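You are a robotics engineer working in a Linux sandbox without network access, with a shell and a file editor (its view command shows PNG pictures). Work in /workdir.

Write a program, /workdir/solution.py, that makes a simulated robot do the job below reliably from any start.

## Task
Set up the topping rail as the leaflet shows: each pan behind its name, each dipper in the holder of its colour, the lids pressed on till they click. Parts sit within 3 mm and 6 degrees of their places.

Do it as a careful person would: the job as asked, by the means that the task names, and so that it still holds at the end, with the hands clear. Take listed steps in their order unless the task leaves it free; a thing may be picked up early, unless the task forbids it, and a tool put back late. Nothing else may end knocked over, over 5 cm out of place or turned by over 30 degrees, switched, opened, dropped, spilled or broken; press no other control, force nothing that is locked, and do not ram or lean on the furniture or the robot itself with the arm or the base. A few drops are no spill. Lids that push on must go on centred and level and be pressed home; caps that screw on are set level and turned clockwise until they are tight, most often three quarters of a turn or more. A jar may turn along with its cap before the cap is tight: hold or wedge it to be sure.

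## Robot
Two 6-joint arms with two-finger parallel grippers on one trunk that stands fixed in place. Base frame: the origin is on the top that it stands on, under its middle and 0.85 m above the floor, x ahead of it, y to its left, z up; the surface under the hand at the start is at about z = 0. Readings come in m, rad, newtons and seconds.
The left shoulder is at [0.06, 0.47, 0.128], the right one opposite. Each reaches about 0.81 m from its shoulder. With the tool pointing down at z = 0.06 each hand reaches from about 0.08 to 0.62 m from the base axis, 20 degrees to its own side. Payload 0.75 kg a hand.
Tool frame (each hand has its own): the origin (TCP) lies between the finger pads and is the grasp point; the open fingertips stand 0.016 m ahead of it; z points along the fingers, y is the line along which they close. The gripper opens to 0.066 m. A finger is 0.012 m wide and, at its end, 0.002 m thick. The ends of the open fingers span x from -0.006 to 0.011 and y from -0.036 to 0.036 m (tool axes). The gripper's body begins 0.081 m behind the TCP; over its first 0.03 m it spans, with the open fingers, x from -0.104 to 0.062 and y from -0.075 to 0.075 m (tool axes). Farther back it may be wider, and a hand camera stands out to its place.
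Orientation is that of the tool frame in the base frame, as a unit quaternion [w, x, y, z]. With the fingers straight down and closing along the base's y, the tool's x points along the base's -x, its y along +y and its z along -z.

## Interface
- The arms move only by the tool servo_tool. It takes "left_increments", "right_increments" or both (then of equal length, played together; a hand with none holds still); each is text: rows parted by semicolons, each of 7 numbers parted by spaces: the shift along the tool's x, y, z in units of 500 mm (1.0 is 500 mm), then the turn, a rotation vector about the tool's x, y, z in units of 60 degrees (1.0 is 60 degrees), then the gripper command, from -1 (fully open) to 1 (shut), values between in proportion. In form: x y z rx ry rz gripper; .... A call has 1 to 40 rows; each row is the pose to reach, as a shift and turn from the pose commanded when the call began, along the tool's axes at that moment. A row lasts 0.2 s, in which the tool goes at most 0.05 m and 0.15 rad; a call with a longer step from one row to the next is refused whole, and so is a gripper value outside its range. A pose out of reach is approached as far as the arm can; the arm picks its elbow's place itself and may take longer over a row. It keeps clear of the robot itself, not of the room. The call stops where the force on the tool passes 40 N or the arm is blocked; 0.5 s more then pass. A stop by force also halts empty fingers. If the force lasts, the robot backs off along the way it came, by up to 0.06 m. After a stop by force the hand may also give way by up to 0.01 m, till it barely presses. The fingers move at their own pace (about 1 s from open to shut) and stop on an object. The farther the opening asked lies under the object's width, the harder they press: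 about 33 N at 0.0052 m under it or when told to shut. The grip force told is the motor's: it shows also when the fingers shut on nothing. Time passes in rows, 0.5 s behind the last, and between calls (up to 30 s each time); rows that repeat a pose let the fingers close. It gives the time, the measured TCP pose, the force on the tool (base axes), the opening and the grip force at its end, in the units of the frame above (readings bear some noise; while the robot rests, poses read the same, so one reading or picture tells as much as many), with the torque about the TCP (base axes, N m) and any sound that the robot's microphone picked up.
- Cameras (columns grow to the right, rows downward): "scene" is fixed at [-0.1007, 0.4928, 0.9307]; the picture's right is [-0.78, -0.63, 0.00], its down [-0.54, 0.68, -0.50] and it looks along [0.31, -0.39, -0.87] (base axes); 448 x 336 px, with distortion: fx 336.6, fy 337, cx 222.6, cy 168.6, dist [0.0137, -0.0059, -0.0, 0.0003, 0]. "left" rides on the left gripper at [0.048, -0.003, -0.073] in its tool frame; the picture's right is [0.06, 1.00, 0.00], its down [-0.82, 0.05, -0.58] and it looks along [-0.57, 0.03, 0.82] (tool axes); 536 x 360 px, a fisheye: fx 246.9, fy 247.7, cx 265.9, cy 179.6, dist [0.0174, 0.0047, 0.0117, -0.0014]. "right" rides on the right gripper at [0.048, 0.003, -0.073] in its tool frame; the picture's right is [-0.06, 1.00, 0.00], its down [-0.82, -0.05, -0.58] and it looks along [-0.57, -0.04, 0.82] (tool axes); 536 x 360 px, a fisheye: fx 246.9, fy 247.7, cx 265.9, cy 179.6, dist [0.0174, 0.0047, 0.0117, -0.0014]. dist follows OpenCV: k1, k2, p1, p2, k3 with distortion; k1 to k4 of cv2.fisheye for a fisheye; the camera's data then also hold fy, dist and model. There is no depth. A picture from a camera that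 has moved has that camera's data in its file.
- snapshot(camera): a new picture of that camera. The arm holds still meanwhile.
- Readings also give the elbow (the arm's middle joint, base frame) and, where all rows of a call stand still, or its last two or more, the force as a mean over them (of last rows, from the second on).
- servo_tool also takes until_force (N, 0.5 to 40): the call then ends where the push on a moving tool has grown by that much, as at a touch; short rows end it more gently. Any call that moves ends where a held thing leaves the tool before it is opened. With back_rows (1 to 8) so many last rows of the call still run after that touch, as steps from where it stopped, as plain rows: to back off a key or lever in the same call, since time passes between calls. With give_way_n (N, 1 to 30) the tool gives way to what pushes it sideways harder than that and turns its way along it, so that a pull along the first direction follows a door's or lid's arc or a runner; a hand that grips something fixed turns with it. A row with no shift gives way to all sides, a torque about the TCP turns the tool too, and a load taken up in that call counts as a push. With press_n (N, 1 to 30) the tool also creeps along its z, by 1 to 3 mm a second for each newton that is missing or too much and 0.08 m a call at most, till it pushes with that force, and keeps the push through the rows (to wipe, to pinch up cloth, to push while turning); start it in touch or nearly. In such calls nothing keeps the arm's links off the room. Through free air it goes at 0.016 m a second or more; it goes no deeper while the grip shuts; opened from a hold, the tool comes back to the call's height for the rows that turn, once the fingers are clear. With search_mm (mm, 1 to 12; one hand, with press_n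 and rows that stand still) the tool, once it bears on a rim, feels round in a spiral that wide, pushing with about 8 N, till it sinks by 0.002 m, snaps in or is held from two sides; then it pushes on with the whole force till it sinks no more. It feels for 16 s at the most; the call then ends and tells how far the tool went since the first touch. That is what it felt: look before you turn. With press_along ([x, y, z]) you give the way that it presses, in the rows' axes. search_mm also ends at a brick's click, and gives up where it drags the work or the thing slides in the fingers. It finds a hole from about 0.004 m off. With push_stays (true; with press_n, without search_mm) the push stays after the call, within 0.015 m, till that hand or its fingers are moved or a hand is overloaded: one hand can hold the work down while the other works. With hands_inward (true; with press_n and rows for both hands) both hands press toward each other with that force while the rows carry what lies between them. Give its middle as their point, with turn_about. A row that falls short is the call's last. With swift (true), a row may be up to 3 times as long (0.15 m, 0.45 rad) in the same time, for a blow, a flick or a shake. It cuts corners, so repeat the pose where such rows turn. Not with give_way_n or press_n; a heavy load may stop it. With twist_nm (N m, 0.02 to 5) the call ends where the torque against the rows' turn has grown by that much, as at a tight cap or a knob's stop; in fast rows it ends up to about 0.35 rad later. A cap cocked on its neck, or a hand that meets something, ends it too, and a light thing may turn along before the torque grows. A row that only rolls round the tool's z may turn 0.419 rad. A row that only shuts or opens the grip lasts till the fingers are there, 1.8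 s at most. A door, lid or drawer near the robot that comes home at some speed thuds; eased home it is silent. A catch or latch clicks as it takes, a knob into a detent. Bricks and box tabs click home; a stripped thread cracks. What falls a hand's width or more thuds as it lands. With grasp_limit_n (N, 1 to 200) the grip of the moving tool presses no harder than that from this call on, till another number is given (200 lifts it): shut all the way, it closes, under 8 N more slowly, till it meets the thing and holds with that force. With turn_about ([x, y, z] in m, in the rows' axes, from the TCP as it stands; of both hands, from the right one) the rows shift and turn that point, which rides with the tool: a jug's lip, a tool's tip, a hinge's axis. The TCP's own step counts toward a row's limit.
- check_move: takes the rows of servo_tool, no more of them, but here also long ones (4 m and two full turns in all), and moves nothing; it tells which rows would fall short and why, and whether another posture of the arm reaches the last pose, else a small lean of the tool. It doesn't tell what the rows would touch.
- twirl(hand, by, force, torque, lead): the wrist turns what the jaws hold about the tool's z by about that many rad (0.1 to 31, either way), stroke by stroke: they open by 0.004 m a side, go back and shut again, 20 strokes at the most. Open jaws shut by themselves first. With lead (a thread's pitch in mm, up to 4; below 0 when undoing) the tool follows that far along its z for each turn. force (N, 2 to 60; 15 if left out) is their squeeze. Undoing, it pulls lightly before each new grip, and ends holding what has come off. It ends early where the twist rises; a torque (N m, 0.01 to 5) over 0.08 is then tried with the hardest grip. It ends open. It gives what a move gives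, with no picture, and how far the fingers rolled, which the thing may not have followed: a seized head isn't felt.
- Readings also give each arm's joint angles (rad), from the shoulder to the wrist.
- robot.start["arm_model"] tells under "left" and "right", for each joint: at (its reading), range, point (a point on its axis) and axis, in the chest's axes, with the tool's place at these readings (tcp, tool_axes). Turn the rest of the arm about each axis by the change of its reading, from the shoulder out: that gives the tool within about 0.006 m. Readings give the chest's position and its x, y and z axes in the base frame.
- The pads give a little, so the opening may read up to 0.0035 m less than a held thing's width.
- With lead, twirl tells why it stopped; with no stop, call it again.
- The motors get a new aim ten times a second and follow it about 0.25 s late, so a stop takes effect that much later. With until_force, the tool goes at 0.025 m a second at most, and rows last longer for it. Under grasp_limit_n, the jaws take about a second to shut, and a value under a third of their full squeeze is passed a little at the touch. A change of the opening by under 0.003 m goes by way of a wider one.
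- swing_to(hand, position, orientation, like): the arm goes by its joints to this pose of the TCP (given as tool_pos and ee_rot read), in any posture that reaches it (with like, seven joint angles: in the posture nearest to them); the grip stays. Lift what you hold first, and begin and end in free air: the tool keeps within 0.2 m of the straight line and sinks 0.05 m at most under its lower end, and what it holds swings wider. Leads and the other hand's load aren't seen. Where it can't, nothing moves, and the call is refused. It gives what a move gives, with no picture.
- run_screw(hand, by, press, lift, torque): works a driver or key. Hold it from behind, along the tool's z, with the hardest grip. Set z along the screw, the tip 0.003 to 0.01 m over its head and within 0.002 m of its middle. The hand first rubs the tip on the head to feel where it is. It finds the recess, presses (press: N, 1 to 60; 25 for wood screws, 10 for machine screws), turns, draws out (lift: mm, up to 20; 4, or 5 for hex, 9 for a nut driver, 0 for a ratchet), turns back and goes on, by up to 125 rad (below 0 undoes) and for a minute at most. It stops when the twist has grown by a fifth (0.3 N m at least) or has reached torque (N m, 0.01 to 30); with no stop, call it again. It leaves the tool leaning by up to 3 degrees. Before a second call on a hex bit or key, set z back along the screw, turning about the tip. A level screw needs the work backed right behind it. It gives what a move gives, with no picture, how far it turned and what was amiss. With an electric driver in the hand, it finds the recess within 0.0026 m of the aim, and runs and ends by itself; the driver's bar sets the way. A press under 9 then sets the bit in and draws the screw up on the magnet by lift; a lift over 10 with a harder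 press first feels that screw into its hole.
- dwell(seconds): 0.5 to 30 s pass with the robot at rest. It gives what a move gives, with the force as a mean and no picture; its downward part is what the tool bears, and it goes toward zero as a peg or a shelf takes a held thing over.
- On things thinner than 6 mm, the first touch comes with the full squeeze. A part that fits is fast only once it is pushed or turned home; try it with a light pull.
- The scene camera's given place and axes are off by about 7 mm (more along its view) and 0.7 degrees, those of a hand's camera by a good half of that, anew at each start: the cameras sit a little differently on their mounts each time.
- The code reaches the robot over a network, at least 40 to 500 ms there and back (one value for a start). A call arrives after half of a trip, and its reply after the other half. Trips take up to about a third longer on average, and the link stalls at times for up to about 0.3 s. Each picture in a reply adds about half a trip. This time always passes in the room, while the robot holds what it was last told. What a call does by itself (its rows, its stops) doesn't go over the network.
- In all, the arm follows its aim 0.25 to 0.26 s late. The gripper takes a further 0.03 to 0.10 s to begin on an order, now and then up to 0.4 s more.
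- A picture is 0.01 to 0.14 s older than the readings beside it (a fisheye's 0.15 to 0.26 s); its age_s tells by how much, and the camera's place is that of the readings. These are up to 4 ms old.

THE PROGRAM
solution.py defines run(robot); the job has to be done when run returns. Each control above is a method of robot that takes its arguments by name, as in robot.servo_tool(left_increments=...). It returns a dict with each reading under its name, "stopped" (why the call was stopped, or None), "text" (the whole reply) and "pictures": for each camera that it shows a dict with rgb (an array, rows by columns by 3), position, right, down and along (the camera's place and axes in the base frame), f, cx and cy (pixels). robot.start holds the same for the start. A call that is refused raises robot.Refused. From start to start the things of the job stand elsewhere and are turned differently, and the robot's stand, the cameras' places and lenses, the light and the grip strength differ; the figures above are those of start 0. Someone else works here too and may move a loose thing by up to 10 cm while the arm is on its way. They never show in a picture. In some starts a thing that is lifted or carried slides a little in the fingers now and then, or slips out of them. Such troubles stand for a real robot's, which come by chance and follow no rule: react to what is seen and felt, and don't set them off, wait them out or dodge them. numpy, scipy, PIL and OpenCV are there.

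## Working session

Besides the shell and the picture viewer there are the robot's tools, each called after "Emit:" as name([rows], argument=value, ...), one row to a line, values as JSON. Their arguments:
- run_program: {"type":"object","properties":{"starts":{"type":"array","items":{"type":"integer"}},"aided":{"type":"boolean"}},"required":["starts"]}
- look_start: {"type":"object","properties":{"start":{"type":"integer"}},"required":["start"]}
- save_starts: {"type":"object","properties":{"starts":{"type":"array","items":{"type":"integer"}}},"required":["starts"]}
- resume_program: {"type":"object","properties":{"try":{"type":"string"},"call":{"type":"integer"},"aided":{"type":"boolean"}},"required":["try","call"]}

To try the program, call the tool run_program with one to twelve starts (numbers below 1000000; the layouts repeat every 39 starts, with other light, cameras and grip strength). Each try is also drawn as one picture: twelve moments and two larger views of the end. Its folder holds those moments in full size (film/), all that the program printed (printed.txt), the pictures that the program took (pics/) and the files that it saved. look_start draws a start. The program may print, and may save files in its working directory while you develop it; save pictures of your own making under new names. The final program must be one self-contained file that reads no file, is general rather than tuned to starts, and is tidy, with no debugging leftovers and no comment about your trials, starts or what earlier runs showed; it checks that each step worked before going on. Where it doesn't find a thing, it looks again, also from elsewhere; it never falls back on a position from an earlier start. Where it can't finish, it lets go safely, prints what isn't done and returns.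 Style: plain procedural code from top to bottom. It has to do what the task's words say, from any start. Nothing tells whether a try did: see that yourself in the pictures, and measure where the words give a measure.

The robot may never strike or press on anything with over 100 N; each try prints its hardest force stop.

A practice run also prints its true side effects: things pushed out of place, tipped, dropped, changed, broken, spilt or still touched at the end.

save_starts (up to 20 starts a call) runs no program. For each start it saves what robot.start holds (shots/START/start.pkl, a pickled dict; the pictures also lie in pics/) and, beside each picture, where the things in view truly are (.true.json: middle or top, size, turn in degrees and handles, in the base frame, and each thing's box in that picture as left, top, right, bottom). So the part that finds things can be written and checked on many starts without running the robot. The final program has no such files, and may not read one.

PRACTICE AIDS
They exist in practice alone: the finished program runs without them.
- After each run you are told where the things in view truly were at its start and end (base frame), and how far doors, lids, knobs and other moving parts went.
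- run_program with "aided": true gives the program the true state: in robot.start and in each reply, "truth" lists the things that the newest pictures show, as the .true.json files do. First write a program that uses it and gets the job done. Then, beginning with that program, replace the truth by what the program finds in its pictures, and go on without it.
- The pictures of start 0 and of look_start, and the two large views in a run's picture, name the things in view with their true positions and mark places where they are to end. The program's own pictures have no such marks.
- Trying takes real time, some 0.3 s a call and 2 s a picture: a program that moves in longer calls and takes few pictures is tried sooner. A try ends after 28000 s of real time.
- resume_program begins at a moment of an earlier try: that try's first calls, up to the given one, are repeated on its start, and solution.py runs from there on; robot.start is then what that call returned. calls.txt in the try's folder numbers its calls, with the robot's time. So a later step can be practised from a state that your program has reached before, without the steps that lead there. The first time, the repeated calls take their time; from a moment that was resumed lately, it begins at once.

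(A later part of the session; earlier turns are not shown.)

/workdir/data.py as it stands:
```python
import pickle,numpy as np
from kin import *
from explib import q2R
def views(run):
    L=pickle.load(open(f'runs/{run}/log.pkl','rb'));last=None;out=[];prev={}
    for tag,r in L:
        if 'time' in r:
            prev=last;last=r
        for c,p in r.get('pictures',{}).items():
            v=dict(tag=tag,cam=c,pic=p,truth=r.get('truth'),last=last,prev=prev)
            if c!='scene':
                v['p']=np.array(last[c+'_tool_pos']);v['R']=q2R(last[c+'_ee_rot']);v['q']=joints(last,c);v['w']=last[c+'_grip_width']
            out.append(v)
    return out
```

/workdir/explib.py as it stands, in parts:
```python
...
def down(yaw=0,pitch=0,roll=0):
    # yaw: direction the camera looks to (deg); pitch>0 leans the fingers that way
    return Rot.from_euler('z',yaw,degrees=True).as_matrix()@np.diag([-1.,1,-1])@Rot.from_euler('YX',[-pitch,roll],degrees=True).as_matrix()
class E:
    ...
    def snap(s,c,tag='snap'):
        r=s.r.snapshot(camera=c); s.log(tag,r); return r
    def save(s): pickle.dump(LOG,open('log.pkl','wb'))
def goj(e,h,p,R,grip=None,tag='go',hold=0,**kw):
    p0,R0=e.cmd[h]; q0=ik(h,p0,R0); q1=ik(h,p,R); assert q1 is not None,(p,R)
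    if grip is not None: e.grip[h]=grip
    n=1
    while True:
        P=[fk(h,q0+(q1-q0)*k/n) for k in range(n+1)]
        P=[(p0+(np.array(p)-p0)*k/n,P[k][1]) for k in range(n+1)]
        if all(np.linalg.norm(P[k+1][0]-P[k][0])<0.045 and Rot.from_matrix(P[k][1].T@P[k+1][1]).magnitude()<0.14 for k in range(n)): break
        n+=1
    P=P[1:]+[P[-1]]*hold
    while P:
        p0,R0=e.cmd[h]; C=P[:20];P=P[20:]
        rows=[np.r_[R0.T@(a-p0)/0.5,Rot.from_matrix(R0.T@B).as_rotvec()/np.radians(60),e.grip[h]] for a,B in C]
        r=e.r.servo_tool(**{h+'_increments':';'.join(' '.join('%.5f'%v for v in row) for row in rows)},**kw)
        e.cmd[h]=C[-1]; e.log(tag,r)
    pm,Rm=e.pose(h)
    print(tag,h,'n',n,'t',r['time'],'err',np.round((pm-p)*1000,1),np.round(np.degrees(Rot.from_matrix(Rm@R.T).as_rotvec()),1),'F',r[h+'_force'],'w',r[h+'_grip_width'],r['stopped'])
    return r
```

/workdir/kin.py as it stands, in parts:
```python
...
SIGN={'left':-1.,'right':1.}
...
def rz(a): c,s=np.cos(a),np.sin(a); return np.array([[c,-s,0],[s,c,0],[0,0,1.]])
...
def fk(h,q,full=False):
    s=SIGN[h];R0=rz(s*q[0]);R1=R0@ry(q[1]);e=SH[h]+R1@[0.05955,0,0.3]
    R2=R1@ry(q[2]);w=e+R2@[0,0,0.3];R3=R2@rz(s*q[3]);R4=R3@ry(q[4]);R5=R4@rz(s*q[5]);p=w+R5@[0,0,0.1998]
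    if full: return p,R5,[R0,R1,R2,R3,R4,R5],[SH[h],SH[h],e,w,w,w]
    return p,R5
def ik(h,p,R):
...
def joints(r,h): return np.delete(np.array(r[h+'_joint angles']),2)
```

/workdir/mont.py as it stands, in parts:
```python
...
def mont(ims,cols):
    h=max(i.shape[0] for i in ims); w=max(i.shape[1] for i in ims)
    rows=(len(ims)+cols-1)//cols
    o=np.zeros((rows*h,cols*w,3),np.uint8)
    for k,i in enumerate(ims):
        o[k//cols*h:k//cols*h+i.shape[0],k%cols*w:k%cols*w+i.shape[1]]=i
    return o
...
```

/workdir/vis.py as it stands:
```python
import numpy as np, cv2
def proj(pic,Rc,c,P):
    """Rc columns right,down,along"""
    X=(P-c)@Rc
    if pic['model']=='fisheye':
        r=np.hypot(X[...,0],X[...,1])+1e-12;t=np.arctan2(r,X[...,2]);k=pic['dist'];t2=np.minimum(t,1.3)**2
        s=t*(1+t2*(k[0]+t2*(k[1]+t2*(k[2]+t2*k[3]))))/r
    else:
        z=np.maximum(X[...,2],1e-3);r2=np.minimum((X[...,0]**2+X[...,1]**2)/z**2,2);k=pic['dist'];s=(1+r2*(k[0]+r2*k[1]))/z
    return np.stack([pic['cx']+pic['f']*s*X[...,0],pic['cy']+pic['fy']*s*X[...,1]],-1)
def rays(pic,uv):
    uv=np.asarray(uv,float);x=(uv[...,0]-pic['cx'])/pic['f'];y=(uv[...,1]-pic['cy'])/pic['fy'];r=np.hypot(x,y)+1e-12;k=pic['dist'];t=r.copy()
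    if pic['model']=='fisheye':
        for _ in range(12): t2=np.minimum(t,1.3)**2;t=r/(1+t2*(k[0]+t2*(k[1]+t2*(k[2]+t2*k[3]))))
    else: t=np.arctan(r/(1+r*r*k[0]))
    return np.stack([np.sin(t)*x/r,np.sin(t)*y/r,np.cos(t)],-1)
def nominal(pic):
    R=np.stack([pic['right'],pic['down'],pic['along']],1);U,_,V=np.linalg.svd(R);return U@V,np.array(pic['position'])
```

View /workdir/v/a.png

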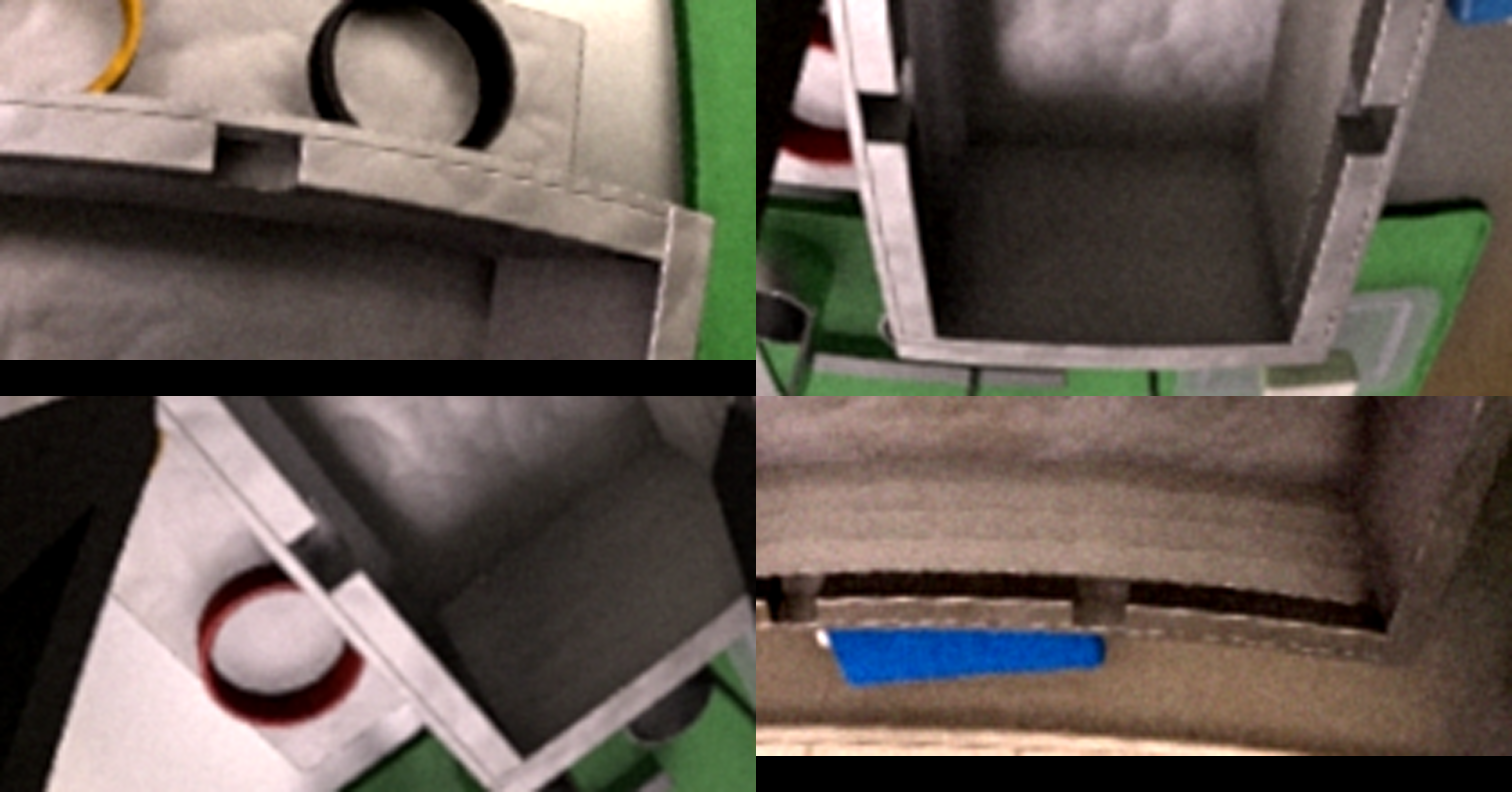

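```bash
cd /workdir; cat >> vis.py <<'E'
from scipy.spatial.transform import Rotation as Rot
def prep(pic):
    g=cv2.GaussianBlur(np.sqrt(pic['rgb'].astype(np.float32)+8)*16,(0,0),0.7)
    return cv2.Sobel(g,cv2.CV_32F,1,0,scale=1/8),cv2.Sobel(g,cv2.CV_32F,0,1,scale=1/8)
def sample(img,uv):
    s=uv.shape[:-1];m=uv.reshape(s[0],-1,2).astype(np.float32)
    return cv2.remap(img,m,None,cv2.INTER_LINEAR).reshape(s+img.shape[2:])
def hidden(c,P,boxes):
    d=P-c;d=np.where(np.abs(d)<1e-9,1e-9,d);h=np.zeros(len(P),bool)
    for lo,hi in boxes:
        a=(np.array(lo)+3e-4-c)/d;b=(np.array(hi)-3e-4-c)/d
        t0=np.minimum(a,b).max(1);t1=np.maximum(a,b).min(1);h|=(t0<t1)&(t0<1)&(t1>0)
    return h
def peaks(G,uv,n,R,K=4):
    t=np.c_[-n[:,1],n[:,0]];d=np.arange(-R,R+1)
    pts=uv[:,None,None]+d[None,:,None,None]*n[:,None,None]+np.array([-2,-1,0,1,2])[None,None,:,None]*t[:,None,None]
    g=(sample(G[0],pts)*n[:,None,None,None,0]+sample(G[1],pts)*n[:,None,None,None,1]).mean(2)
    g=np.sqrt((g*g).mean(2));m=g[:,1:-1];pk=np.where((m>g[:,:-2])&(m>=g[:,2:]),m,0)
    i=np.argsort(-pk,1)[:,:K];r=np.arange(len(uv))[:,None]
    off=0.5*(g[r,i]-g[r,i+2])/np.minimum(g[r,i]-2*g[r,i+1]+g[r,i+2],-1e-6)
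    return d[i+1]+np.clip(off,-.5,.5),pk[r,i]
def finger_mask(pic):
    m=np.zeros(pic['rgb'].shape[:2],np.uint8);yy,xx=np.mgrid[:360,:536]
    m[np.hypot(xx-268,yy-180)>272]=1
    cv2.fillPoly(m,[np.int32([[0,165],[60,165],[200,118],[212,160],[165,360],[0,360]]),np.int32([[536,165],[476,165],[340,118],[328,160],[375,360],[536,360]])],1)
    return m
E
cat > railfit.py <<'E'
from data import *;from vis import *;from mont import mont
G0=dict(L=.1405,Li=.1305,yb=.088,ybi=.075,yf=-.031,yfi=-.018,H=.085,zl=.015,yl=-.088,Ll=.135,ry=-.058,rp=.089,ro=.0245,ri=.0215,rz=.028,nx=.0445,nw=.0085,zf=.01,lip=.003,yfb=-.018,ybb=.075)
def seg(a,b,n):
    t=(np.arange(n)+.5)[:,None]/n;a=np.array(a,float);b=np.array(b,float);return a+(b-a)*t,np.tile((b-a)/np.linalg.norm(b-a),(n,1))
def circ(c,r,n):
    a=np.arange(n)*2*np.pi/n;return np.array(c)+r*np.c_[np.cos(a),np.sin(a),0*a],np.c_[-np.sin(a),np.cos(a),0*a]
def model(g):
    globals().update(g);E=[];rzz=g['rz'];ryy=g['ry']
    for y in (yb,yf): E.append(seg([-L,y,H],[L,y,H],40))
    for y in (ybi,yfi):
        for a,b in ((-Li,-nx-nw),(-nx+nw,nx-nw),(nx+nw,Li)): E.append(seg([a,y,H],[b,y,H],12))
    for s in (-1,1):
        E.append(seg([s*L,yf,H],[s*L,yb,H],20));E.append(seg([s*Li,yfi,H],[s*Li,ybi,H],16))
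        E.append(seg([s*Ll,yl,zl],[s*Ll,yf,zl],8))
        for y in (yb,yf): E.append(seg([s*L,y,0],[s*L,y,H],8))
        E.append(seg([s*L,yf,0],[s*L,yb,0],10))
        E.append(seg([s*Li,yfb,zf],[s*Li,ybb,zf],10))
        for k in (-1,1):
            E.append(seg([s*nx+k*nw,ybi,H],[s*nx+k*nw,yb-lip,H],2));E.append(seg([s*nx+k*nw,yfi,H],[s*nx+k*nw,yf+lip,H],2))
        E.append(seg([s*nx-nw,yb-lip,H],[s*nx+nw,yb-lip,H],2));E.append(seg([s*nx-nw,yf+lip,H],[s*nx+nw,yf+lip,H],2))
    E.append(seg([-Ll,yl,zl],[Ll,yl,zl],30));E.append(seg([-Ll,yl,0],[Ll,yl,0],20));E.append(seg([-L,yb,0],[L,yb,0],20))
    for y in (yfb,ybb): E.append(seg([-Li,y,zf],[Li,y,zf],20))
    n0=sum(len(e[0]) for e in E);kind=[np.zeros(n0)];rad=[np.zeros((n0,3))]
    for k in (-1,0,1):
        for j,(r,z) in enumerate(((ro,rzz),(ri,rzz),(ro,zl),(ri,zl))):
            e=circ([k*rp,ryy,z],r,24);E.append(e);kind.append(np.full(24,j+1));rad.append((e[0]-[k*rp,ryy,z])/r)
    boxes=[([-L,yf,0],[L,yfi,H]),([-L,ybi,0],[L,yb,H]),([-L,yf,0],[-Li,yb,H]),([Li,yf,0],[L,yb,H]),([-Ll,yl,0],[Ll,yf,zl])]
    return np.vstack([e[0] for e in E]),np.vstack([e[1] for e in E]),boxes,np.concatenate(kind),np.vstack(rad)
def visible(M,v,Rc,c):
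    P,T,boxes,kind,rad=M;face=((c-P)*rad).sum(1)/np.linalg.norm(c-P,axis=1)
    ok=~hidden(c,P,boxes)&np.where(kind==1,face<-0.05,True)&np.where(kind==2,face>0.05,True)&np.where(kind==3,face>0.05,True)&np.where(kind==4,face<-0.05,True)
    uv=proj(v['pic'],Rc,c,P);t=proj(v['pic'],Rc,c,P+T*1e-3)-uv;n=np.c_[t[:,1],-t[:,0]]/np.linalg.norm(t,axis=1)[:,None]
    ok&=(uv[:,0]>3)&(uv[:,0]<532)&(uv[:,1]>3)&(uv[:,1]<356)
    u=np.int32(np.clip(uv,0,[535,359]));ok&=v['mask'][u[:,1],u[:,0]]==0
    i=np.where(ok)[0];return i,uv[i],n[i]
def step(Rc,c,x): return Rot.from_rotvec(x[3:]).as_matrix()@Rc,c+x[:3]
def camJ(v,Rc,c,P,uv,n): return np.stack([((proj(v['pic'],*step(Rc,c,e),P)-uv)*n).sum(1)/1e-5 for e in np.eye(6)*1e-5],1)
def coarse(M,v):
    best=(-1,)
    for roll in np.radians([-4,-2,0,2,4]):
      for a in np.radians(np.arange(-6,6.1,.5)):
        for b in np.radians(np.arange(-6,6.1,.5)):
            if a==b==np.radians(-6): i,uv0,n=visible(M,v,v['Rc'],v['c']);P=M[0][i]
            Rc=v['Rc']@Rot.from_rotvec([a,b,roll]).as_matrix();uv=proj(v['pic'],Rc,v['c'],P)[:,None]
            g=sample(v['Gb'][0],uv)[:,0]*n[:,:1]+sample(v['Gb'][1],uv)[:,0]*n[:,1:];g=np.sqrt((g*g).mean(1));s=(g/(g+3)).mean()
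            if s>best[0]: best=(s,Rc)
    v['Rc']=best[1]
def assign(D,S,r,sig):
    w=S/(S+4)*np.exp(-.5*((D-r[:,None])/sig)**2);W=w.sum(1);return (w*D).sum(1)/(W+1e-9),W/(W+.15)*np.minimum(1,(w*S).sum(1)/(W+1e-9)/6)
def icp(M,v,sigs=(4,2.5,1.5,1)):
    for sig in sigs:
        i,uv,n=visible(M,v,v['Rc'],v['c']);D,S=peaks(v['G'],uv,n,int(2.5*sig+2));J=camJ(v,v['Rc'],v['c'],M[0][i],uv,n);x=np.zeros(6)
        for _ in range(6):
            d,w=assign(D,S,J@x,sig);A=J.T@(J*w[:,None])/sig**2+np.diag([1/.005**2]*3+[1/.02**2]*3);x=np.linalg.solve(A,J.T@(w*d)/sig**2)
        v['Rc'],v['c']=step(v['Rc'],v['c'],x)
    v['score']=w.mean();v['n']=w.sum()
def draw(M,v,s=1):
    im=cv2.resize(v['pic']['rgb'][...,::-1],None,fx=s,fy=s,interpolation=cv2.INTER_CUBIC);i,uv,n=visible(M,v,v['Rc'],v['c'])
    for u in uv: cv2.circle(im,tuple(np.int32(np.round((u+.5)*s-.5))),1 if s>1 else 0,(0,255,0),-1)
    return im
def load(run):
    V=[v for v in views(run) if v['tag']=='cal'];t=[t for t in views(run)[0]['truth'] if t['name']=='topping rail'][0]
    Rr=Rot.from_euler('z',t['yaw'],degrees=True).as_matrix();pr=np.r_[t['centre'][:2],0]
    for v in V:
        Rc,c=nominal(v['pic']);v['Rc']=Rr.T@Rc;v['c']=Rr.T@(c-pr);v['G']=prep(v['pic']);v['Gb']=[cv2.GaussianBlur(g,(0,0),1.5)*1.5 for g in v['G']];v['mask']=finger_mask(v['pic']);v['Rr']=Rr;v['pr']=pr;v['run']=run
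    return V
def geom(g,V,sig,free):
    M=model(g);dM=[model({**g,k:g[k]+1e-5})[0] for k in free];model(g);A=np.eye(len(free))/.003**2;b=np.zeros(len(free))
    for v in V:
        i,uv,n=visible(M,v,v['Rc'],v['c']);D,S=peaks(v['G'],uv,n,int(2.5*sig+2));J=camJ(v,v['Rc'],v['c'],M[0][i],uv,n);d,w=assign(D,S,0*uv[:,0],sig)
        K=np.stack([((proj(v['pic'],v['Rc'],v['c'],P[i])-uv)*n).sum(1)/1e-5 for P in dM],1)
        H=np.linalg.inv(J.T@(J*w[:,None])+np.diag([1/.005**2]*3+[1/.02**2]*3));B=K.T@(J*w[:,None])
        A+=K.T@(K*w[:,None])-B@H@B.T;b+=K.T@(w*d)-B@H@J.T@(w*d)
    x=np.linalg.solve(A,b);return {**g,**{k:g[k]+d for k,d in zip(free,x)}}
if __name__=='__main__':
    V=load('005_start0');g=G0;M=model(g)
    for v in V: coarse(M,v);icp(M,v,(4,3))
    free=[k for k in g if k not in('L','yb','H')]
    for sig in (4,3,3,2,2,2,1.5,1.5,1,1,1):
        g=geom(g,V,sig,free);M=model(g)
        for v in V: icp(M,v,(sig,))
    print({k:round(float(x),4) for k,x in g.items()});print(np.round([v['score'] for v in V],2))
    cv2.imwrite('v/a.png',mont([draw(M,v,1.5) for v in V[2::11]],2))
E
time python3 railfit.py
```

```text
{'L': 0.1405, 'Li': 0.1291, 'yb': 0.088, 'ybi': 0.0757, 'yf': -0.0334, 'yfi': -0.0213, 'H': 0.085, 'zl': 0.022, 'yl': -0.0883, 'Ll': 0.1402, 'ry': -0.0604, 'rp': 0.0902, 'ro': 0.0241, 'ri': 0.0212, 'rz': 0.034, 'nx': 0.0451, 'nw': 0.0075, 'zf': 0.0062, 'lip': 0.0033, 'yfb': -0.0213, 'ybb': 0.0772}
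[0.7  0.72 0.74 0.7  0.72 0.72 0.74 0.74 0.75 0.74 0.73 0.74 0.67 0.66
 0.64 0.72 0.75 0.68 0.69 0.72 0.68 0.72 0.69 0.67 0.7  0.7  0.74 0.75
 0.59 0.74 0.74 0.73 0.72 0.7  0.69 0.68 0.71 0.67 0.52 0.64 0.7  0.71
 0.68 0.74]
real	0m15.882s
user	0m15.474s
sys	0m0.564s
```

View /workdir/v/a.png

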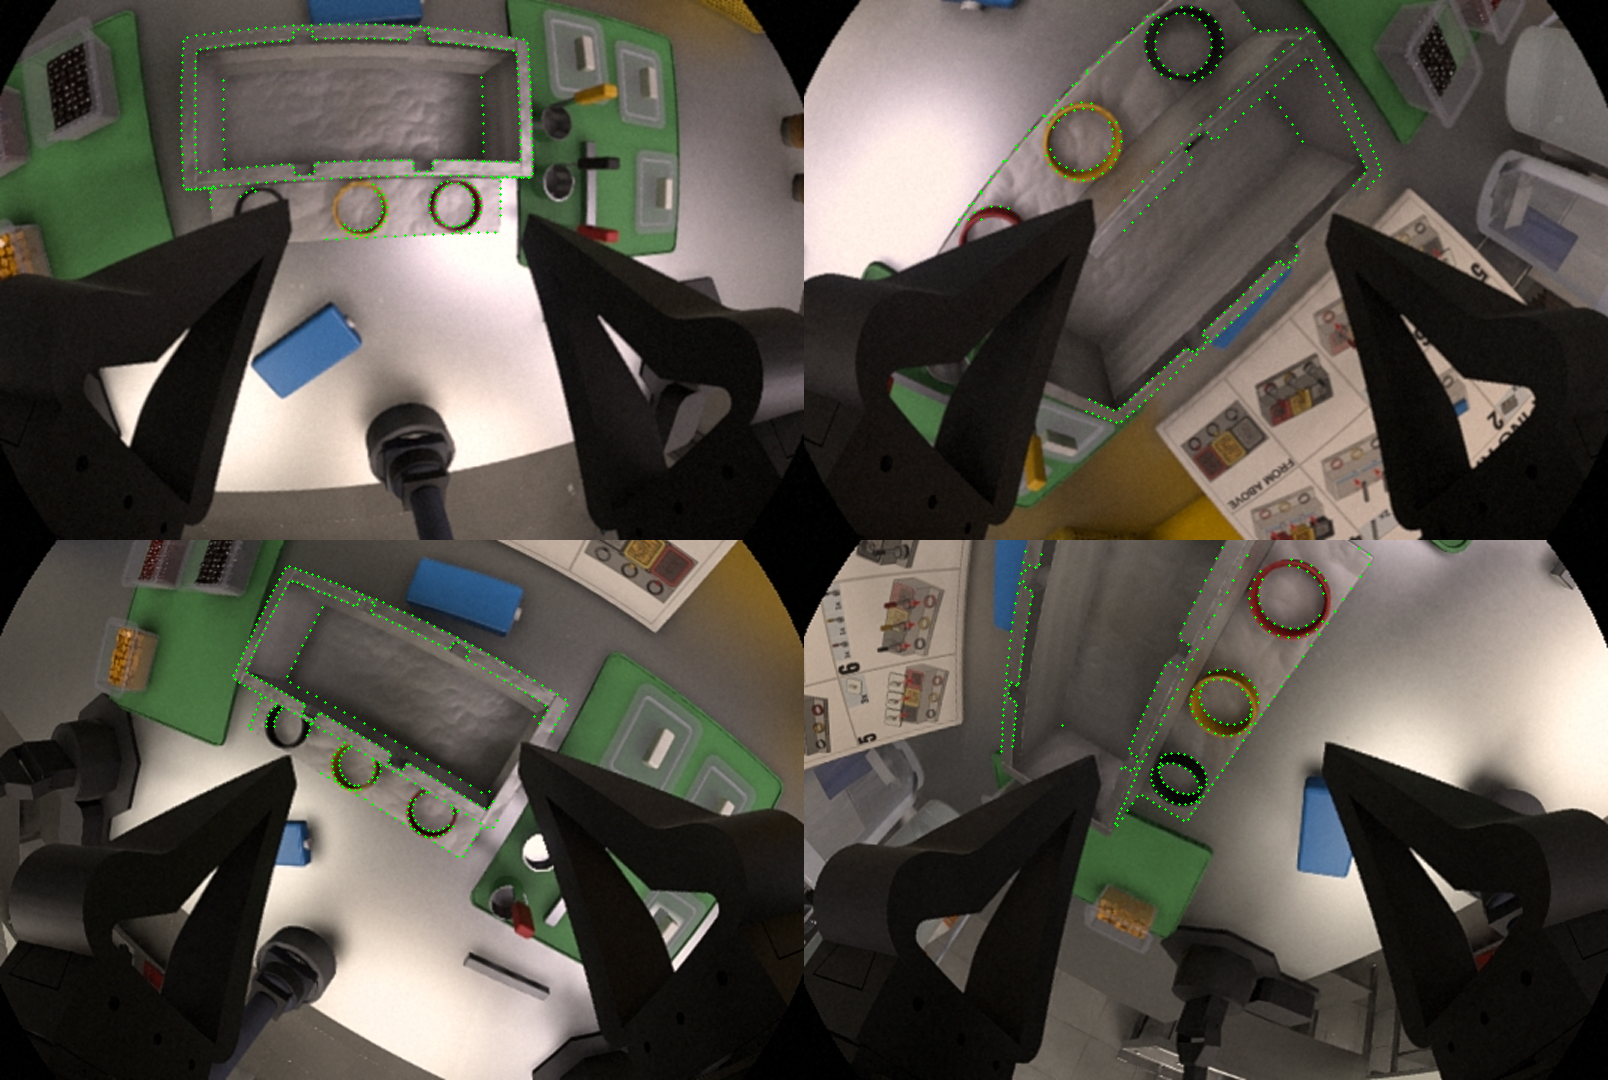

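```bash
cd /workdir; cat > kincal0.py <<'E'
from railfit import *
G1={'L': 0.1405, 'Li': 0.1291, 'yb': 0.088, 'ybi': 0.0757, 'yf': -0.0334, 'yfi': -0.0213, 'H': 0.085, 'zl': 0.022, 'yl': -0.0883, 'Ll': 0.1402, 'ry': -0.0604, 'rp': 0.0902, 'ro': 0.0241, 'ri': 0.0212, 'rz': 0.034, 'nx': 0.0451, 'nw': 0.0075, 'zf': 0.0062, 'lip': 0.0033, 'yfb': -0.0213, 'ybb': 0.0757}
if __name__=='__main__':
    g=G1;M=model(g);V=sum([load(r) for r in ('005_start0','005_start7','005_start13')],[])
    for v in V: coarse(M,v);icp(M,v,(4,3,2,1.5,1))
    free=[k for k in g if k not in('L','yb','H')]
    for sig in (1,1,.8,.8):
        g=geom(g,[v for v in V if v['score']>.6],sig,free);M=model(g)
        for v in V: icp(M,v,(sig,))
    print({k:round(float(x),4) for k,x in g.items()});print(np.round([v['score'] for v in V],2))
    out=[]
    for v in V:
        i,uv,n=visible(M,v,v['Rc'],v['c']);D,S=peaks(v['G'],uv,n,4);J=camJ(v,v['Rc'],v['c'],M[0][i],uv,n);d,w=assign(D,S,0*uv[:,0],1)
        B=np.kron(np.eye(2),v['Rr']);A=B@J.T@(J*w[:,None])@B.T
        out.append(dict(run=v['run'],cam=v['cam'],nom=nominal(v['pic']),Rc=v['Rr']@v['Rc'],c=v['Rr']@v['c']+v['pr'],A=A,score=v['score'],q=v['q'],qprev=joints(v['prev'],v['cam']),rms=np.sqrt((w*d*d).sum()/w.sum()),pr=v['pr']))
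    pickle.dump(out,open('cal.pkl','wb'));print(np.mean([o['rms'] for o in out]))
E
time python3 kincal0.py
cat > kincal1.py <<'E'
import pickle,numpy as np
from kin import *
from scipy.optimize import least_squares
np.set_printoptions(precision=2,suppress=True,linewidth=200)
C=[o for o in pickle.load(open('cal.pkl','rb')) if o['score']>.55]
def mount(h):
    s=SIGN[h];R=rz(s*0.0605)@np.array([[0,1,0],[-np.cos(np.radians(35.1)),0,-np.sin(np.radians(35.1))],[-np.sin(np.radians(35.1)),0,np.cos(np.radians(35.1))]]).T
    return R,np.array([0.0479,s*0.003,-0.073])
def torques(h,q):
    p,R,Rs,os=fk(h,q,True);ax=[Rs[0][:,2],Rs[1][:,1],Rs[2][:,1],Rs[3][:,2],Rs[4][:,1],Rs[5][:,2]]
    masses=[(1,.8,os[1]+Rs[1]@[.02,0,.2]),(2,.32,os[2]+Rs[2]@[0,0,.1]),(3,.41,os[3]+Rs[3]@[0,0,-.05]),(4,.12,os[4]+Rs[4]@[0,0,.045]),(5,.6,os[5]+Rs[5]@[-.008,0,.1])]
    return np.array([sum(ax[j]@np.cross(c-os[j],[0,0,-9.81*m]) for k,m,c in masses if k>=j) for j in range(6)])*[1,1,1,SIGN[h],1,SIGN[h]]
for o in C:
    Rm,cm=mount(o['cam']);R=o['nom'][0]@Rm.T;o['qq']=ik(o['cam'],o['nom'][1]-R@cm,R);o['tau']=torques(o['cam'],o['qq']);o['dir']=np.sign(o['q']-o['qprev'])
def pred(o,P):
    h=o['cam'];q=o['qq']+P['off']+P['comp']*o['tau']+P['back']*o['dir']+P['bg']*np.tanh(o['tau']/.02)+P['gain']*(o['qq']-[.9,.2,1.3,0,1.6,.9])+P['s1']*np.sin(o['qq'])+P['c1']*np.cos(o['qq']);p,R=fk(h,q);Rm,cm=mount(h)
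    Rc=R@Rot.from_rotvec(P['mr']).as_matrix()@Rm;c=p+R@(cm+P['mt'])
    B=Rot.from_rotvec(P['br']).as_matrix();return B@Rc,B@(c-o['pr'])+o['pr']+P['bt']
PR=dict(off=[.05]*6,mr=[.01]*3,mt=[.004]*3,bt=[.001,.001,1e-6],br=[1e-6,1e-6,.006],comp=[1e-6,.02,.02,.1,.1,.1],back=[.01]*6,bg=[1e-6]+[.01]*5,gain=[.03]*6,s1=[.02]*6,c1=[.02]*6)
def fit(O,keys,verbose=True):
    sz=[len(PR[k]) for k in keys];pr=np.concatenate([PR[k] for k in keys])
    def un(x):
        P={k:np.zeros(len(v)) for k,v in PR.items()};P.update(zip(keys,np.split(x*pr,np.cumsum(sz)[:-1])));return P
    def err(P): return np.array([np.r_[c-o['c'],Rot.from_matrix(Rc@o['Rc'].T).as_rotvec()] for o in O for Rc,c in [pred(o,P)]])
    W=[np.linalg.cholesky(np.linalg.inv(np.linalg.inv(o['A'])*2+np.diag([.0003**2]*3+[.001**2]*3))).T for o in O]
    s=least_squares(lambda x:np.r_[np.concatenate([w@e for w,e in zip(W,err(un(x)))]),x],np.zeros(len(pr)),loss='soft_l1',f_scale=2)
    P=un(s.x);E=err(P);E2=np.array([e[:3]+np.cross(e[3:],o['Rc'][:,2]*.087) for e,o in zip(E,O)])
    print(' ',keys[5:],'chi %.2f'%np.sqrt(np.mean(s.fun**2)),'tcp mm',E2.std(0)*1e3,'deg',np.degrees(E[:,3:].std(0)))
    if verbose: print('   ',' '.join(k+str(P[k]*(1e3 if k in('mt','bt') else 57.3)) for k in keys))
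    return P,E
if __name__=='__main__':
  for run in ('005_start0','005_start7','005_start13'):
    for h in ('left','right'):
        O=[o for o in C if o['run']==run and o['cam']==h];print(run,h,len(O),'dq',np.degrees(np.std([o['q']-o['qq'] for o in O],0)))
        b=['off','mr','mt','bt','br']
        fit(O,b);fit(O,b+['comp'],0);fit(O,b+['comp','back'],0);fit(O,b+['comp','bg'],0);fit(O,b+['comp','gain'],0)
E
time python3 kincal1.py
```

```text
{'L': 0.1405, 'Li': 0.1289, 'yb': 0.088, 'ybi': 0.0757, 'yf': -0.0334, 'yfi': -0.0213, 'H': 0.085, 'zl': 0.0222, 'yl': -0.0885, 'Ll': 0.14, 'ry': -0.0603, 'rp': 0.0902, 'ro': 0.0242, 'ri': 0.0211, 'rz': 0.0339, 'nx': 0.0451, 'nw': 0.0075, 'zf': 0.0067, 'lip': 0.0034, 'yfb': -0.021, 'ybb': 0.0763}
[0.69 0.7  0.72 0.69 0.71 0.72 0.73 0.73 0.73 0.72 0.72 0.72 0.66 0.65
 0.62 0.7  0.74 0.67 0.69 0.71 0.65 0.72 0.67 0.65 0.69 0.68 0.73 0.73
 0.57 0.72 0.72 0.72 0.7  0.69 0.66 0.67 0.69 0.66 0.65 0.62 0.67 0.7
 0.65 0.72 0.72 0.69 0.72 0.73 0.75 0.72 0.73 0.73 0.73 0.73 0.72 0.72
 0.7  0.72 0.73 0.71 0.69 0.68 0.72 0.68 0.7  0.72 0.7  0.72 0.66 0.72
 0.7  0.67 0.69 0.67 0.69 0.7  0.71 0.73 0.65 0.65 0.7  0.67 0.64 0.66
 0.67 0.69 0.7  0.72 0.75 0.69 0.73 0.73 0.73 0.73 0.71 0.71 0.67 0.72
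 0.69 0.71 0.69 0.73 0.73 0.68 0.66 0.69 0.65 0.67 0.73 0.66 0.72 0.7
 0.65 0.7  0.75 0.65 0.68 0.7  0.69 0.69 0.64 0.72 0.59 0.69 0.64 0.65
 0.66 0.73 0.68 0.71 0.7  0.65]
0.40571785619102535
005_start0 left 22 dq [0.05 0.1  0.15 0.07 0.12 0.06]
  [] chi 0.64 tcp mm [0.41 0.49 0.5 ] deg [0.09 0.16 0.05]
    off[ 1.34  0.22 -0.1  -3.08 -1.47  1.37] mr[-0.04 -0.38 -0.01] mt[ 2.66 -2.72 -0.8 ] bt[-1.09  0.45 -0.  ] br[ 0.   -0.    0.98]
  ['comp'] chi 0.61 tcp mm [0.41 0.51 0.46] deg [0.1  0.16 0.05]
  ['comp', 'back'] chi 0.58 tcp mm [0.41 0.54 0.43] deg [0.1  0.16 0.05]
  ['comp', 'bg'] chi 0.60 tcp mm [0.41 0.51 0.46] deg [0.1  0.16 0.05]
  ['comp', 'gain'] chi 0.56 tcp mm [0.44 0.54 0.45] deg [0.1  0.15 0.05]
005_start0 right 22 dq [0.03 0.06 0.12 0.05 0.07 0.06]
  [] chi 2.19 tcp mm [0.95 2.83 0.88] deg [0.34 0.27 0.07]
    off[-0.28 -0.47 -0.06  2.31 -1.03  0.47] mr[-0.45  0.01  0.06] mt[ 5.29 -2.43 -4.84] bt[-0.62 -3.29  0.  ] br[0.   0.   0.37]
  ['comp'] chi 2.12 tcp mm [0.84 2.84 0.79] deg [0.34 0.25 0.07]
  ['comp', 'back'] chi 2.05 tcp mm [0.85 2.82 0.78] deg [0.33 0.26 0.07]
  ['comp', 'bg'] chi 2.08 tcp mm [0.82 2.85 0.79] deg [0.34 0.25 0.07]
  ['comp', 'gain'] chi 2.07 tcp mm [0.85 2.83 0.76] deg [0.34 0.25 0.06]
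005_start7 left 22 dq [0.04 0.11 0.22 0.05 0.13 0.07]
  [] chi 0.62 tcp mm [0.51 0.35 0.31] deg [0.08 0.18 0.04]
    off[ 1.14  0.08 -0.36 -1.36 -1.57 -3.54] mr[-0.34 -0.1   0.12] mt[ 0.36 -0.13 -4.12] bt[-1.78  2.83 -0.  ] br[-0.    0.    1.06]
  ['comp'] chi 0.57 tcp mm [0.51 0.38 0.3 ] deg [0.09 0.17 0.05]
  ['comp', 'back'] chi 0.55 tcp mm [0.51 0.39 0.3 ] deg [0.09 0.17 0.05]
  ['comp', 'bg'] chi 0.56 tcp mm [0.51 0.38 0.3 ] deg [0.09 0.17 0.05]
  ['comp', 'gain'] chi 0.52 tcp mm [0.53 0.35 0.31] deg [0.09 0.17 0.04]
005_start7 right 22 dq [0.04 0.08 0.13 0.04 0.1  0.04]
  [] chi 0.54 tcp mm [0.34 0.46 0.37] deg [0.11 0.11 0.07]
    off[ 0.11  0.03 -0.36  0.97 -0.95 -0.81] mr[ 0.04 -0.2   0.  ] mt[-5.81 -2.57  4.65] bt[-1.11 -2.4  -0.  ] br[ 0.    0.   -0.06]
  ['comp'] chi 0.50 tcp mm [0.3  0.54 0.33] deg [0.12 0.1  0.07]
  ['comp', 'back'] chi 0.48 tcp mm [0.33 0.55 0.32] deg [0.12 0.1  0.07]
  ['comp', 'bg'] chi 0.48 tcp mm [0.31 0.54 0.33] deg [0.12 0.1  0.07]
  ['comp', 'gain'] chi 0.48 tcp mm [0.3  0.52 0.31] deg [0.12 0.1  0.07]
005_start13 left 22 dq [0.05 0.1  0.18 0.05 0.12 0.05]
  [] chi 0.80 tcp mm [0.53 0.39 0.5 ] deg [0.09 0.14 0.06]
    off[ 0.79  0.33 -0.15 -4.17  1.34 -0.73] mr[-0.59  0.1   0.04] mt[ 2.87 -0.86 -3.66] bt[ 0.7  -3.45  0.  ] br[ 0.   -0.    0.28]
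  ['comp'] chi 0.77 tcp mm [0.53 0.38 0.47] deg [0.09 0.14 0.06]
  ['comp', 'back'] chi 0.73 tcp mm [0.5  0.37 0.48] deg [0.09 0.15 0.06]
  ['comp', 'bg'] chi 0.75 tcp mm [0.53 0.37 0.47] deg [0.09 0.14 0.06]
  ['comp', 'gain'] chi 0.73 tcp mm [0.53 0.39 0.47] deg [0.09 0.14 0.06]
005_start13 right 22 dq [0.04 0.09 0.19 0.06 0.11 0.06]
  [] chi 0.71 tcp mm [0.64 0.41 0.44] deg [0.13 0.12 0.08]
    off[-1.46 -0.31  0.17  4.91 -0.48 -1.28] mr[ 0.15  0.05 -0.07] mt[-0.43  0.94 -4.72] bt[-0.72 -4.05  0.  ] br[-0.   -0.    0.48]
  ['comp'] chi 0.66 tcp mm [0.66 0.42 0.41] deg [0.14 0.12 0.07]
  ['comp', 'back'] chi 0.64 tcp mm [0.67 0.41 0.4 ] deg [0.13 0.12 0.07]
  ['comp', 'bg'] chi 0.65 tcp mm [0.65 0.41 0.41] deg [0.13 0.12 0.07]
  ['comp', 'gain'] chi 0.64 tcp mm [0.65 0.42 0.41] deg [0.14 0.12 0.07]
real	0m37.695s
user	0m36.293s
sys	0m1.551s

real	0m29.106s
user	0m29.218s
sys	0m0.048s
```

```bash
cd /workdir
sed -i "s/^    print(tag,h,'n',n,'t',r\['time'\],'err'/    if r['stopped']: print(tag,h,'n',n,'t',r['time'],'err'/" explib.py
cat > exp3.py <<'E'
def lookat(e,h,target,dist,yaw,pitch,tag,ang=15):
    for dy in (0,15,-15,30,-30):
        R=down(yaw+dy,pitch);look=R@np.array([-np.sin(np.radians(ang)),0,np.cos(np.radians(ang))])
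        p=np.array(target)-look*dist-R@[0.048,0,-0.073];q=ik(h,p,R)
        if q is not None and q[2]>0.45 and abs(q[5])<2.95 and q[4]>0.2: break
    else: print('skip',tag,yaw,pitch); return
    p0,R0=e.cmd[h];z=max(p[2],0.17)
    if p0[2]<z-0.01: goj(e,h,[p0[0],p0[1],z],R0)
    if p[2]<z-0.01: goj(e,h,[p[0],p[1],z],R)
    goj(e,h,p,R,hold=2);e.snap(h,tag)
def run(robot):
    e=E(robot)
    try:
        goj(e,'right',[0.3,-0.3,0.25],down(0))
        for y,z,pt in ((0.10,0.205,63),(0.105,0.215,70),(0.02,0.205,63),(-0.03,0.13,50)):
            R=down(-5,pt);p=np.array([0.559+0.51*z-0.05,y,z])
            if ik('left',p,R) is None: print('no',y);continue
            goj(e,'left',p-[0.05,0,-0.02],R);goj(e,'left',p,R,hold=2);e.snap('left','leaf');e.snap('left','leaf')
        goj(e,'left',[0.4,0.1,0.25],down(0,20))
        for yaw,pt,d in ((0,0,.19),(-90,0,.19),(90,0,.2),(-45,30,.2),(170,10,.2),(0,35,.2)):
            lookat(e,'left',[0.421,0.324,0.03],d,yaw,pt,'pan')
        for yaw,pt,d in ((0,-10,.19),(90,10,.2),(-90,10,.2)):
            lookat(e,'left',[0.244,0.435,0.03],d,yaw,pt,'pan2')
        for yaw,pt,d in ((-60,0,.2),(-100,10,.2),(-140,0,.2),(-170,0,.2)):
            lookat(e,'left',[0.133,0.103,0.01],d,yaw,pt,'ice')
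        goj(e,'left',[0.3,0.25,0.25],down(0))
        for yaw,pt,d in ((0,0,.16),(0,30,.17),(-90,0,.17),(90,-10,.17),(-60,30,.17)):
            lookat(e,'right',[0.292,-0.344,0.015],d,yaw,pt,'lid')
        for yaw,pt,d in ((0,0,.2),(0,35,.21),(90,30,.21),(45,30,.21),(170,10,.2)):
            lookat(e,'right',[0.238,-0.162,0.06],d,yaw,pt,'dip')
        for yaw,pt,d in ((0,0,.16),(90,0,.16),(60,25,.16),(170,0,.16)):
            lookat(e,'right',[0.144,-0.228,0.007],d,yaw,pt,'bar')
        goj(e,'right',[0.25,-0.2,0.25],down(60))
        Rr=down(110,45)
        for roll in (0,90):
            goj(e,'right',[0.17,0.0,0.14],Rr@rz(np.radians(roll)))
            for yaw,pt,c in ((-60,15,[0.17,-0.03,0.17]),(-100,25,[0.17,-0.03,0.17])):
                lookat(e,'left',c,0.24,yaw,pt,'grip%d'%roll)
        goj(e,'left',[0.3,0.25,0.25],down(0))
        goj(e,'right',[0.2,-0.1,0.2],down(150,-10))
        for g in (-1,-.6,0,.6,1):
            goj(e,'right',[0.2,-0.1,0.2],down(150,-10),grip=g,hold=6);e.snap('right','fing')
    finally:
        e.save()
E
cat kin.py explib.py exp3.py > solution.py
```

```text
(no output)
```

Emit:
run_program(starts=[0], aided=true)

```text
start 0: the program ran to its end; ended at 209 s after 142 calls; force stops 0; side effects: none; picture: runs/006_start0/film.png
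truly, at the start (base frame, m): topping rail middle [0.335, 0.041, 0.043], turned -90.0 degrees; tapioca pan middle [0.421, 0.324, 0.033], turned -78.0 degrees; dipper middle [0.3, -0.161, 0.064], turned -89.0 degrees; mango jelly pan middle [0.244, 0.435, 0.033], turned -82.0 degrees; dipper middle [0.362, -0.16, 0.064], turned -89.0 degrees; red bean pan middle [0.398, 0.452, 0.033], turned -79.0 degrees; dipper middle [0.238, -0.162, 0.064], turned -89.0 degrees; ice pack middle [0.133, 0.103, 0.011], turned -58.0 degrees; support bar middle [0.289, -0.219, 0.013], turned -89.0 degrees; ice pack middle [0.481, 0.029, 0.011], turned -82.0 degrees; support bar middle [0.144, -0.228, 0.007], turned -176.0 degrees; pan lid middle [0.447, -0.211, 0.02], turned -89.0 degrees; pan lid middle [0.43, -0.315, 0.02], turned 90.0 degrees; pan lid middle [0.292, -0.344, 0.02], turned -89.0 degrees; right topping tray middle [0.36, -0.263, 0.005], turned -89.0 degrees; left topping tray middle [0.33, 0.379, 0.005], turned -80.0 degrees
truly, at the end (base frame, m): topping rail middle [0.335, 0.041, 0.043], turned -90.0 degrees; tapioca pan middle [0.421, 0.324, 0.033], turned -78.0 degrees; dipper middle [0.3, -0.161, 0.064], turned -89.0 degrees; mango jelly pan middle [0.244, 0.435, 0.033], turned -82.0 degrees; dipper middle [0.362, -0.16, 0.064], turned -89.0 degrees; red bean pan middle [0.398, 0.452, 0.033], turned -79.0 degrees; dipper middle [0.238, -0.162, 0.064], turned -89.0 degrees; ice pack middle [0.133, 0.103, 0.011], turned -58.0 degrees; support bar middle [0.289, -0.219, 0.013], turned -89.0 degrees; ice pack middle [0.481, 0.029, 0.011], turned -82.0 degrees; support bar middle [0.144, -0.228, 0.007], turned -176.0 degrees; pan lid middle [0.447, -0.211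, 0.02], turned -89.0 degrees; pan lid middle [0.43, -0.315, 0.02], turned 90.0 degrees; pan lid middle [0.292, -0.344, 0.02], turned -89.0 degrees; left topping tray middle [0.33, 0.379, 0.005], turned -80.0 degrees; right topping tray middle [0.36, -0.263, 0.005], turned -89.0 degrees
truly, parts that move: middle bench drawer slides from 0 (shut) to 340 (open) mm: 0 at the start, 0 to 0 on the way, 0 at the end; pocket scale tare key slides from 0 (shut) to 2 (open) mm: -0 at the start, -0 to -0 on the way, -0 at the end; coffee scale tare key slides from 0 (shut) to 2 (open) mm: -0 at the start, -0 to -0 on the way, -0 at the end
no -0.03
```

```bash
cd /workdir; python3 - <<'E'
from data import *;from vis import *;from mont import mont
V=views('006_start0');print([(i,v['tag']) for i,v in enumerate(V)])
g=lambda t:[v['pic']['rgb'][...,::-1] for v in V if v['tag'].startswith(t)]
def f(i,s=1,gm=.7): return cv2.resize(np.uint8(255*(i/255.)**gm),None,fx=s,fy=s,interpolation=cv2.INTER_CUBIC)
cv2.imwrite('v/a.png',mont([f(i[:260,80:460],1.6,.55) for i in g('grip')],2))
L=g('leaf');cv2.imwrite('v/b.png',mont([f(((L[i]*.5+L[i+1]*.5))[:170,130:400][::-1,::-1],3,1) for i in (0,2)],2))
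E
```

```text
[(0, 'start'), (1, 'start'), (2, 'start'), (3, 'leaf'), (4, 'leaf'), (5, 'leaf'), (6, 'leaf'), (7, 'leaf'), (8, 'leaf'), (9, 'pan'), (10, 'pan'), (11, 'pan'), (12, 'pan'), (13, 'pan'), (14, 'pan'), (15, 'pan2'), (16, 'pan2'), (17, 'pan2'), (18, 'ice'), (19, 'ice'), (20, 'ice'), (21, 'ice'), (22, 'lid'), (23, 'lid'), (24, 'lid'), (25, 'lid'), (26, 'lid'), (27, 'dip'), (28, 'dip'), (29, 'dip'), (30, 'dip'), (31, 'dip'), (32, 'bar'), (33, 'bar'), (34, 'bar'), (35, 'bar'), (36, 'grip0'), (37, 'grip0'), (38, 'grip90'), (39, 'grip90'), (40, 'fing'), (41, 'fing'), (42, 'fing'), (43, 'fing'), (44, 'fing')]
```

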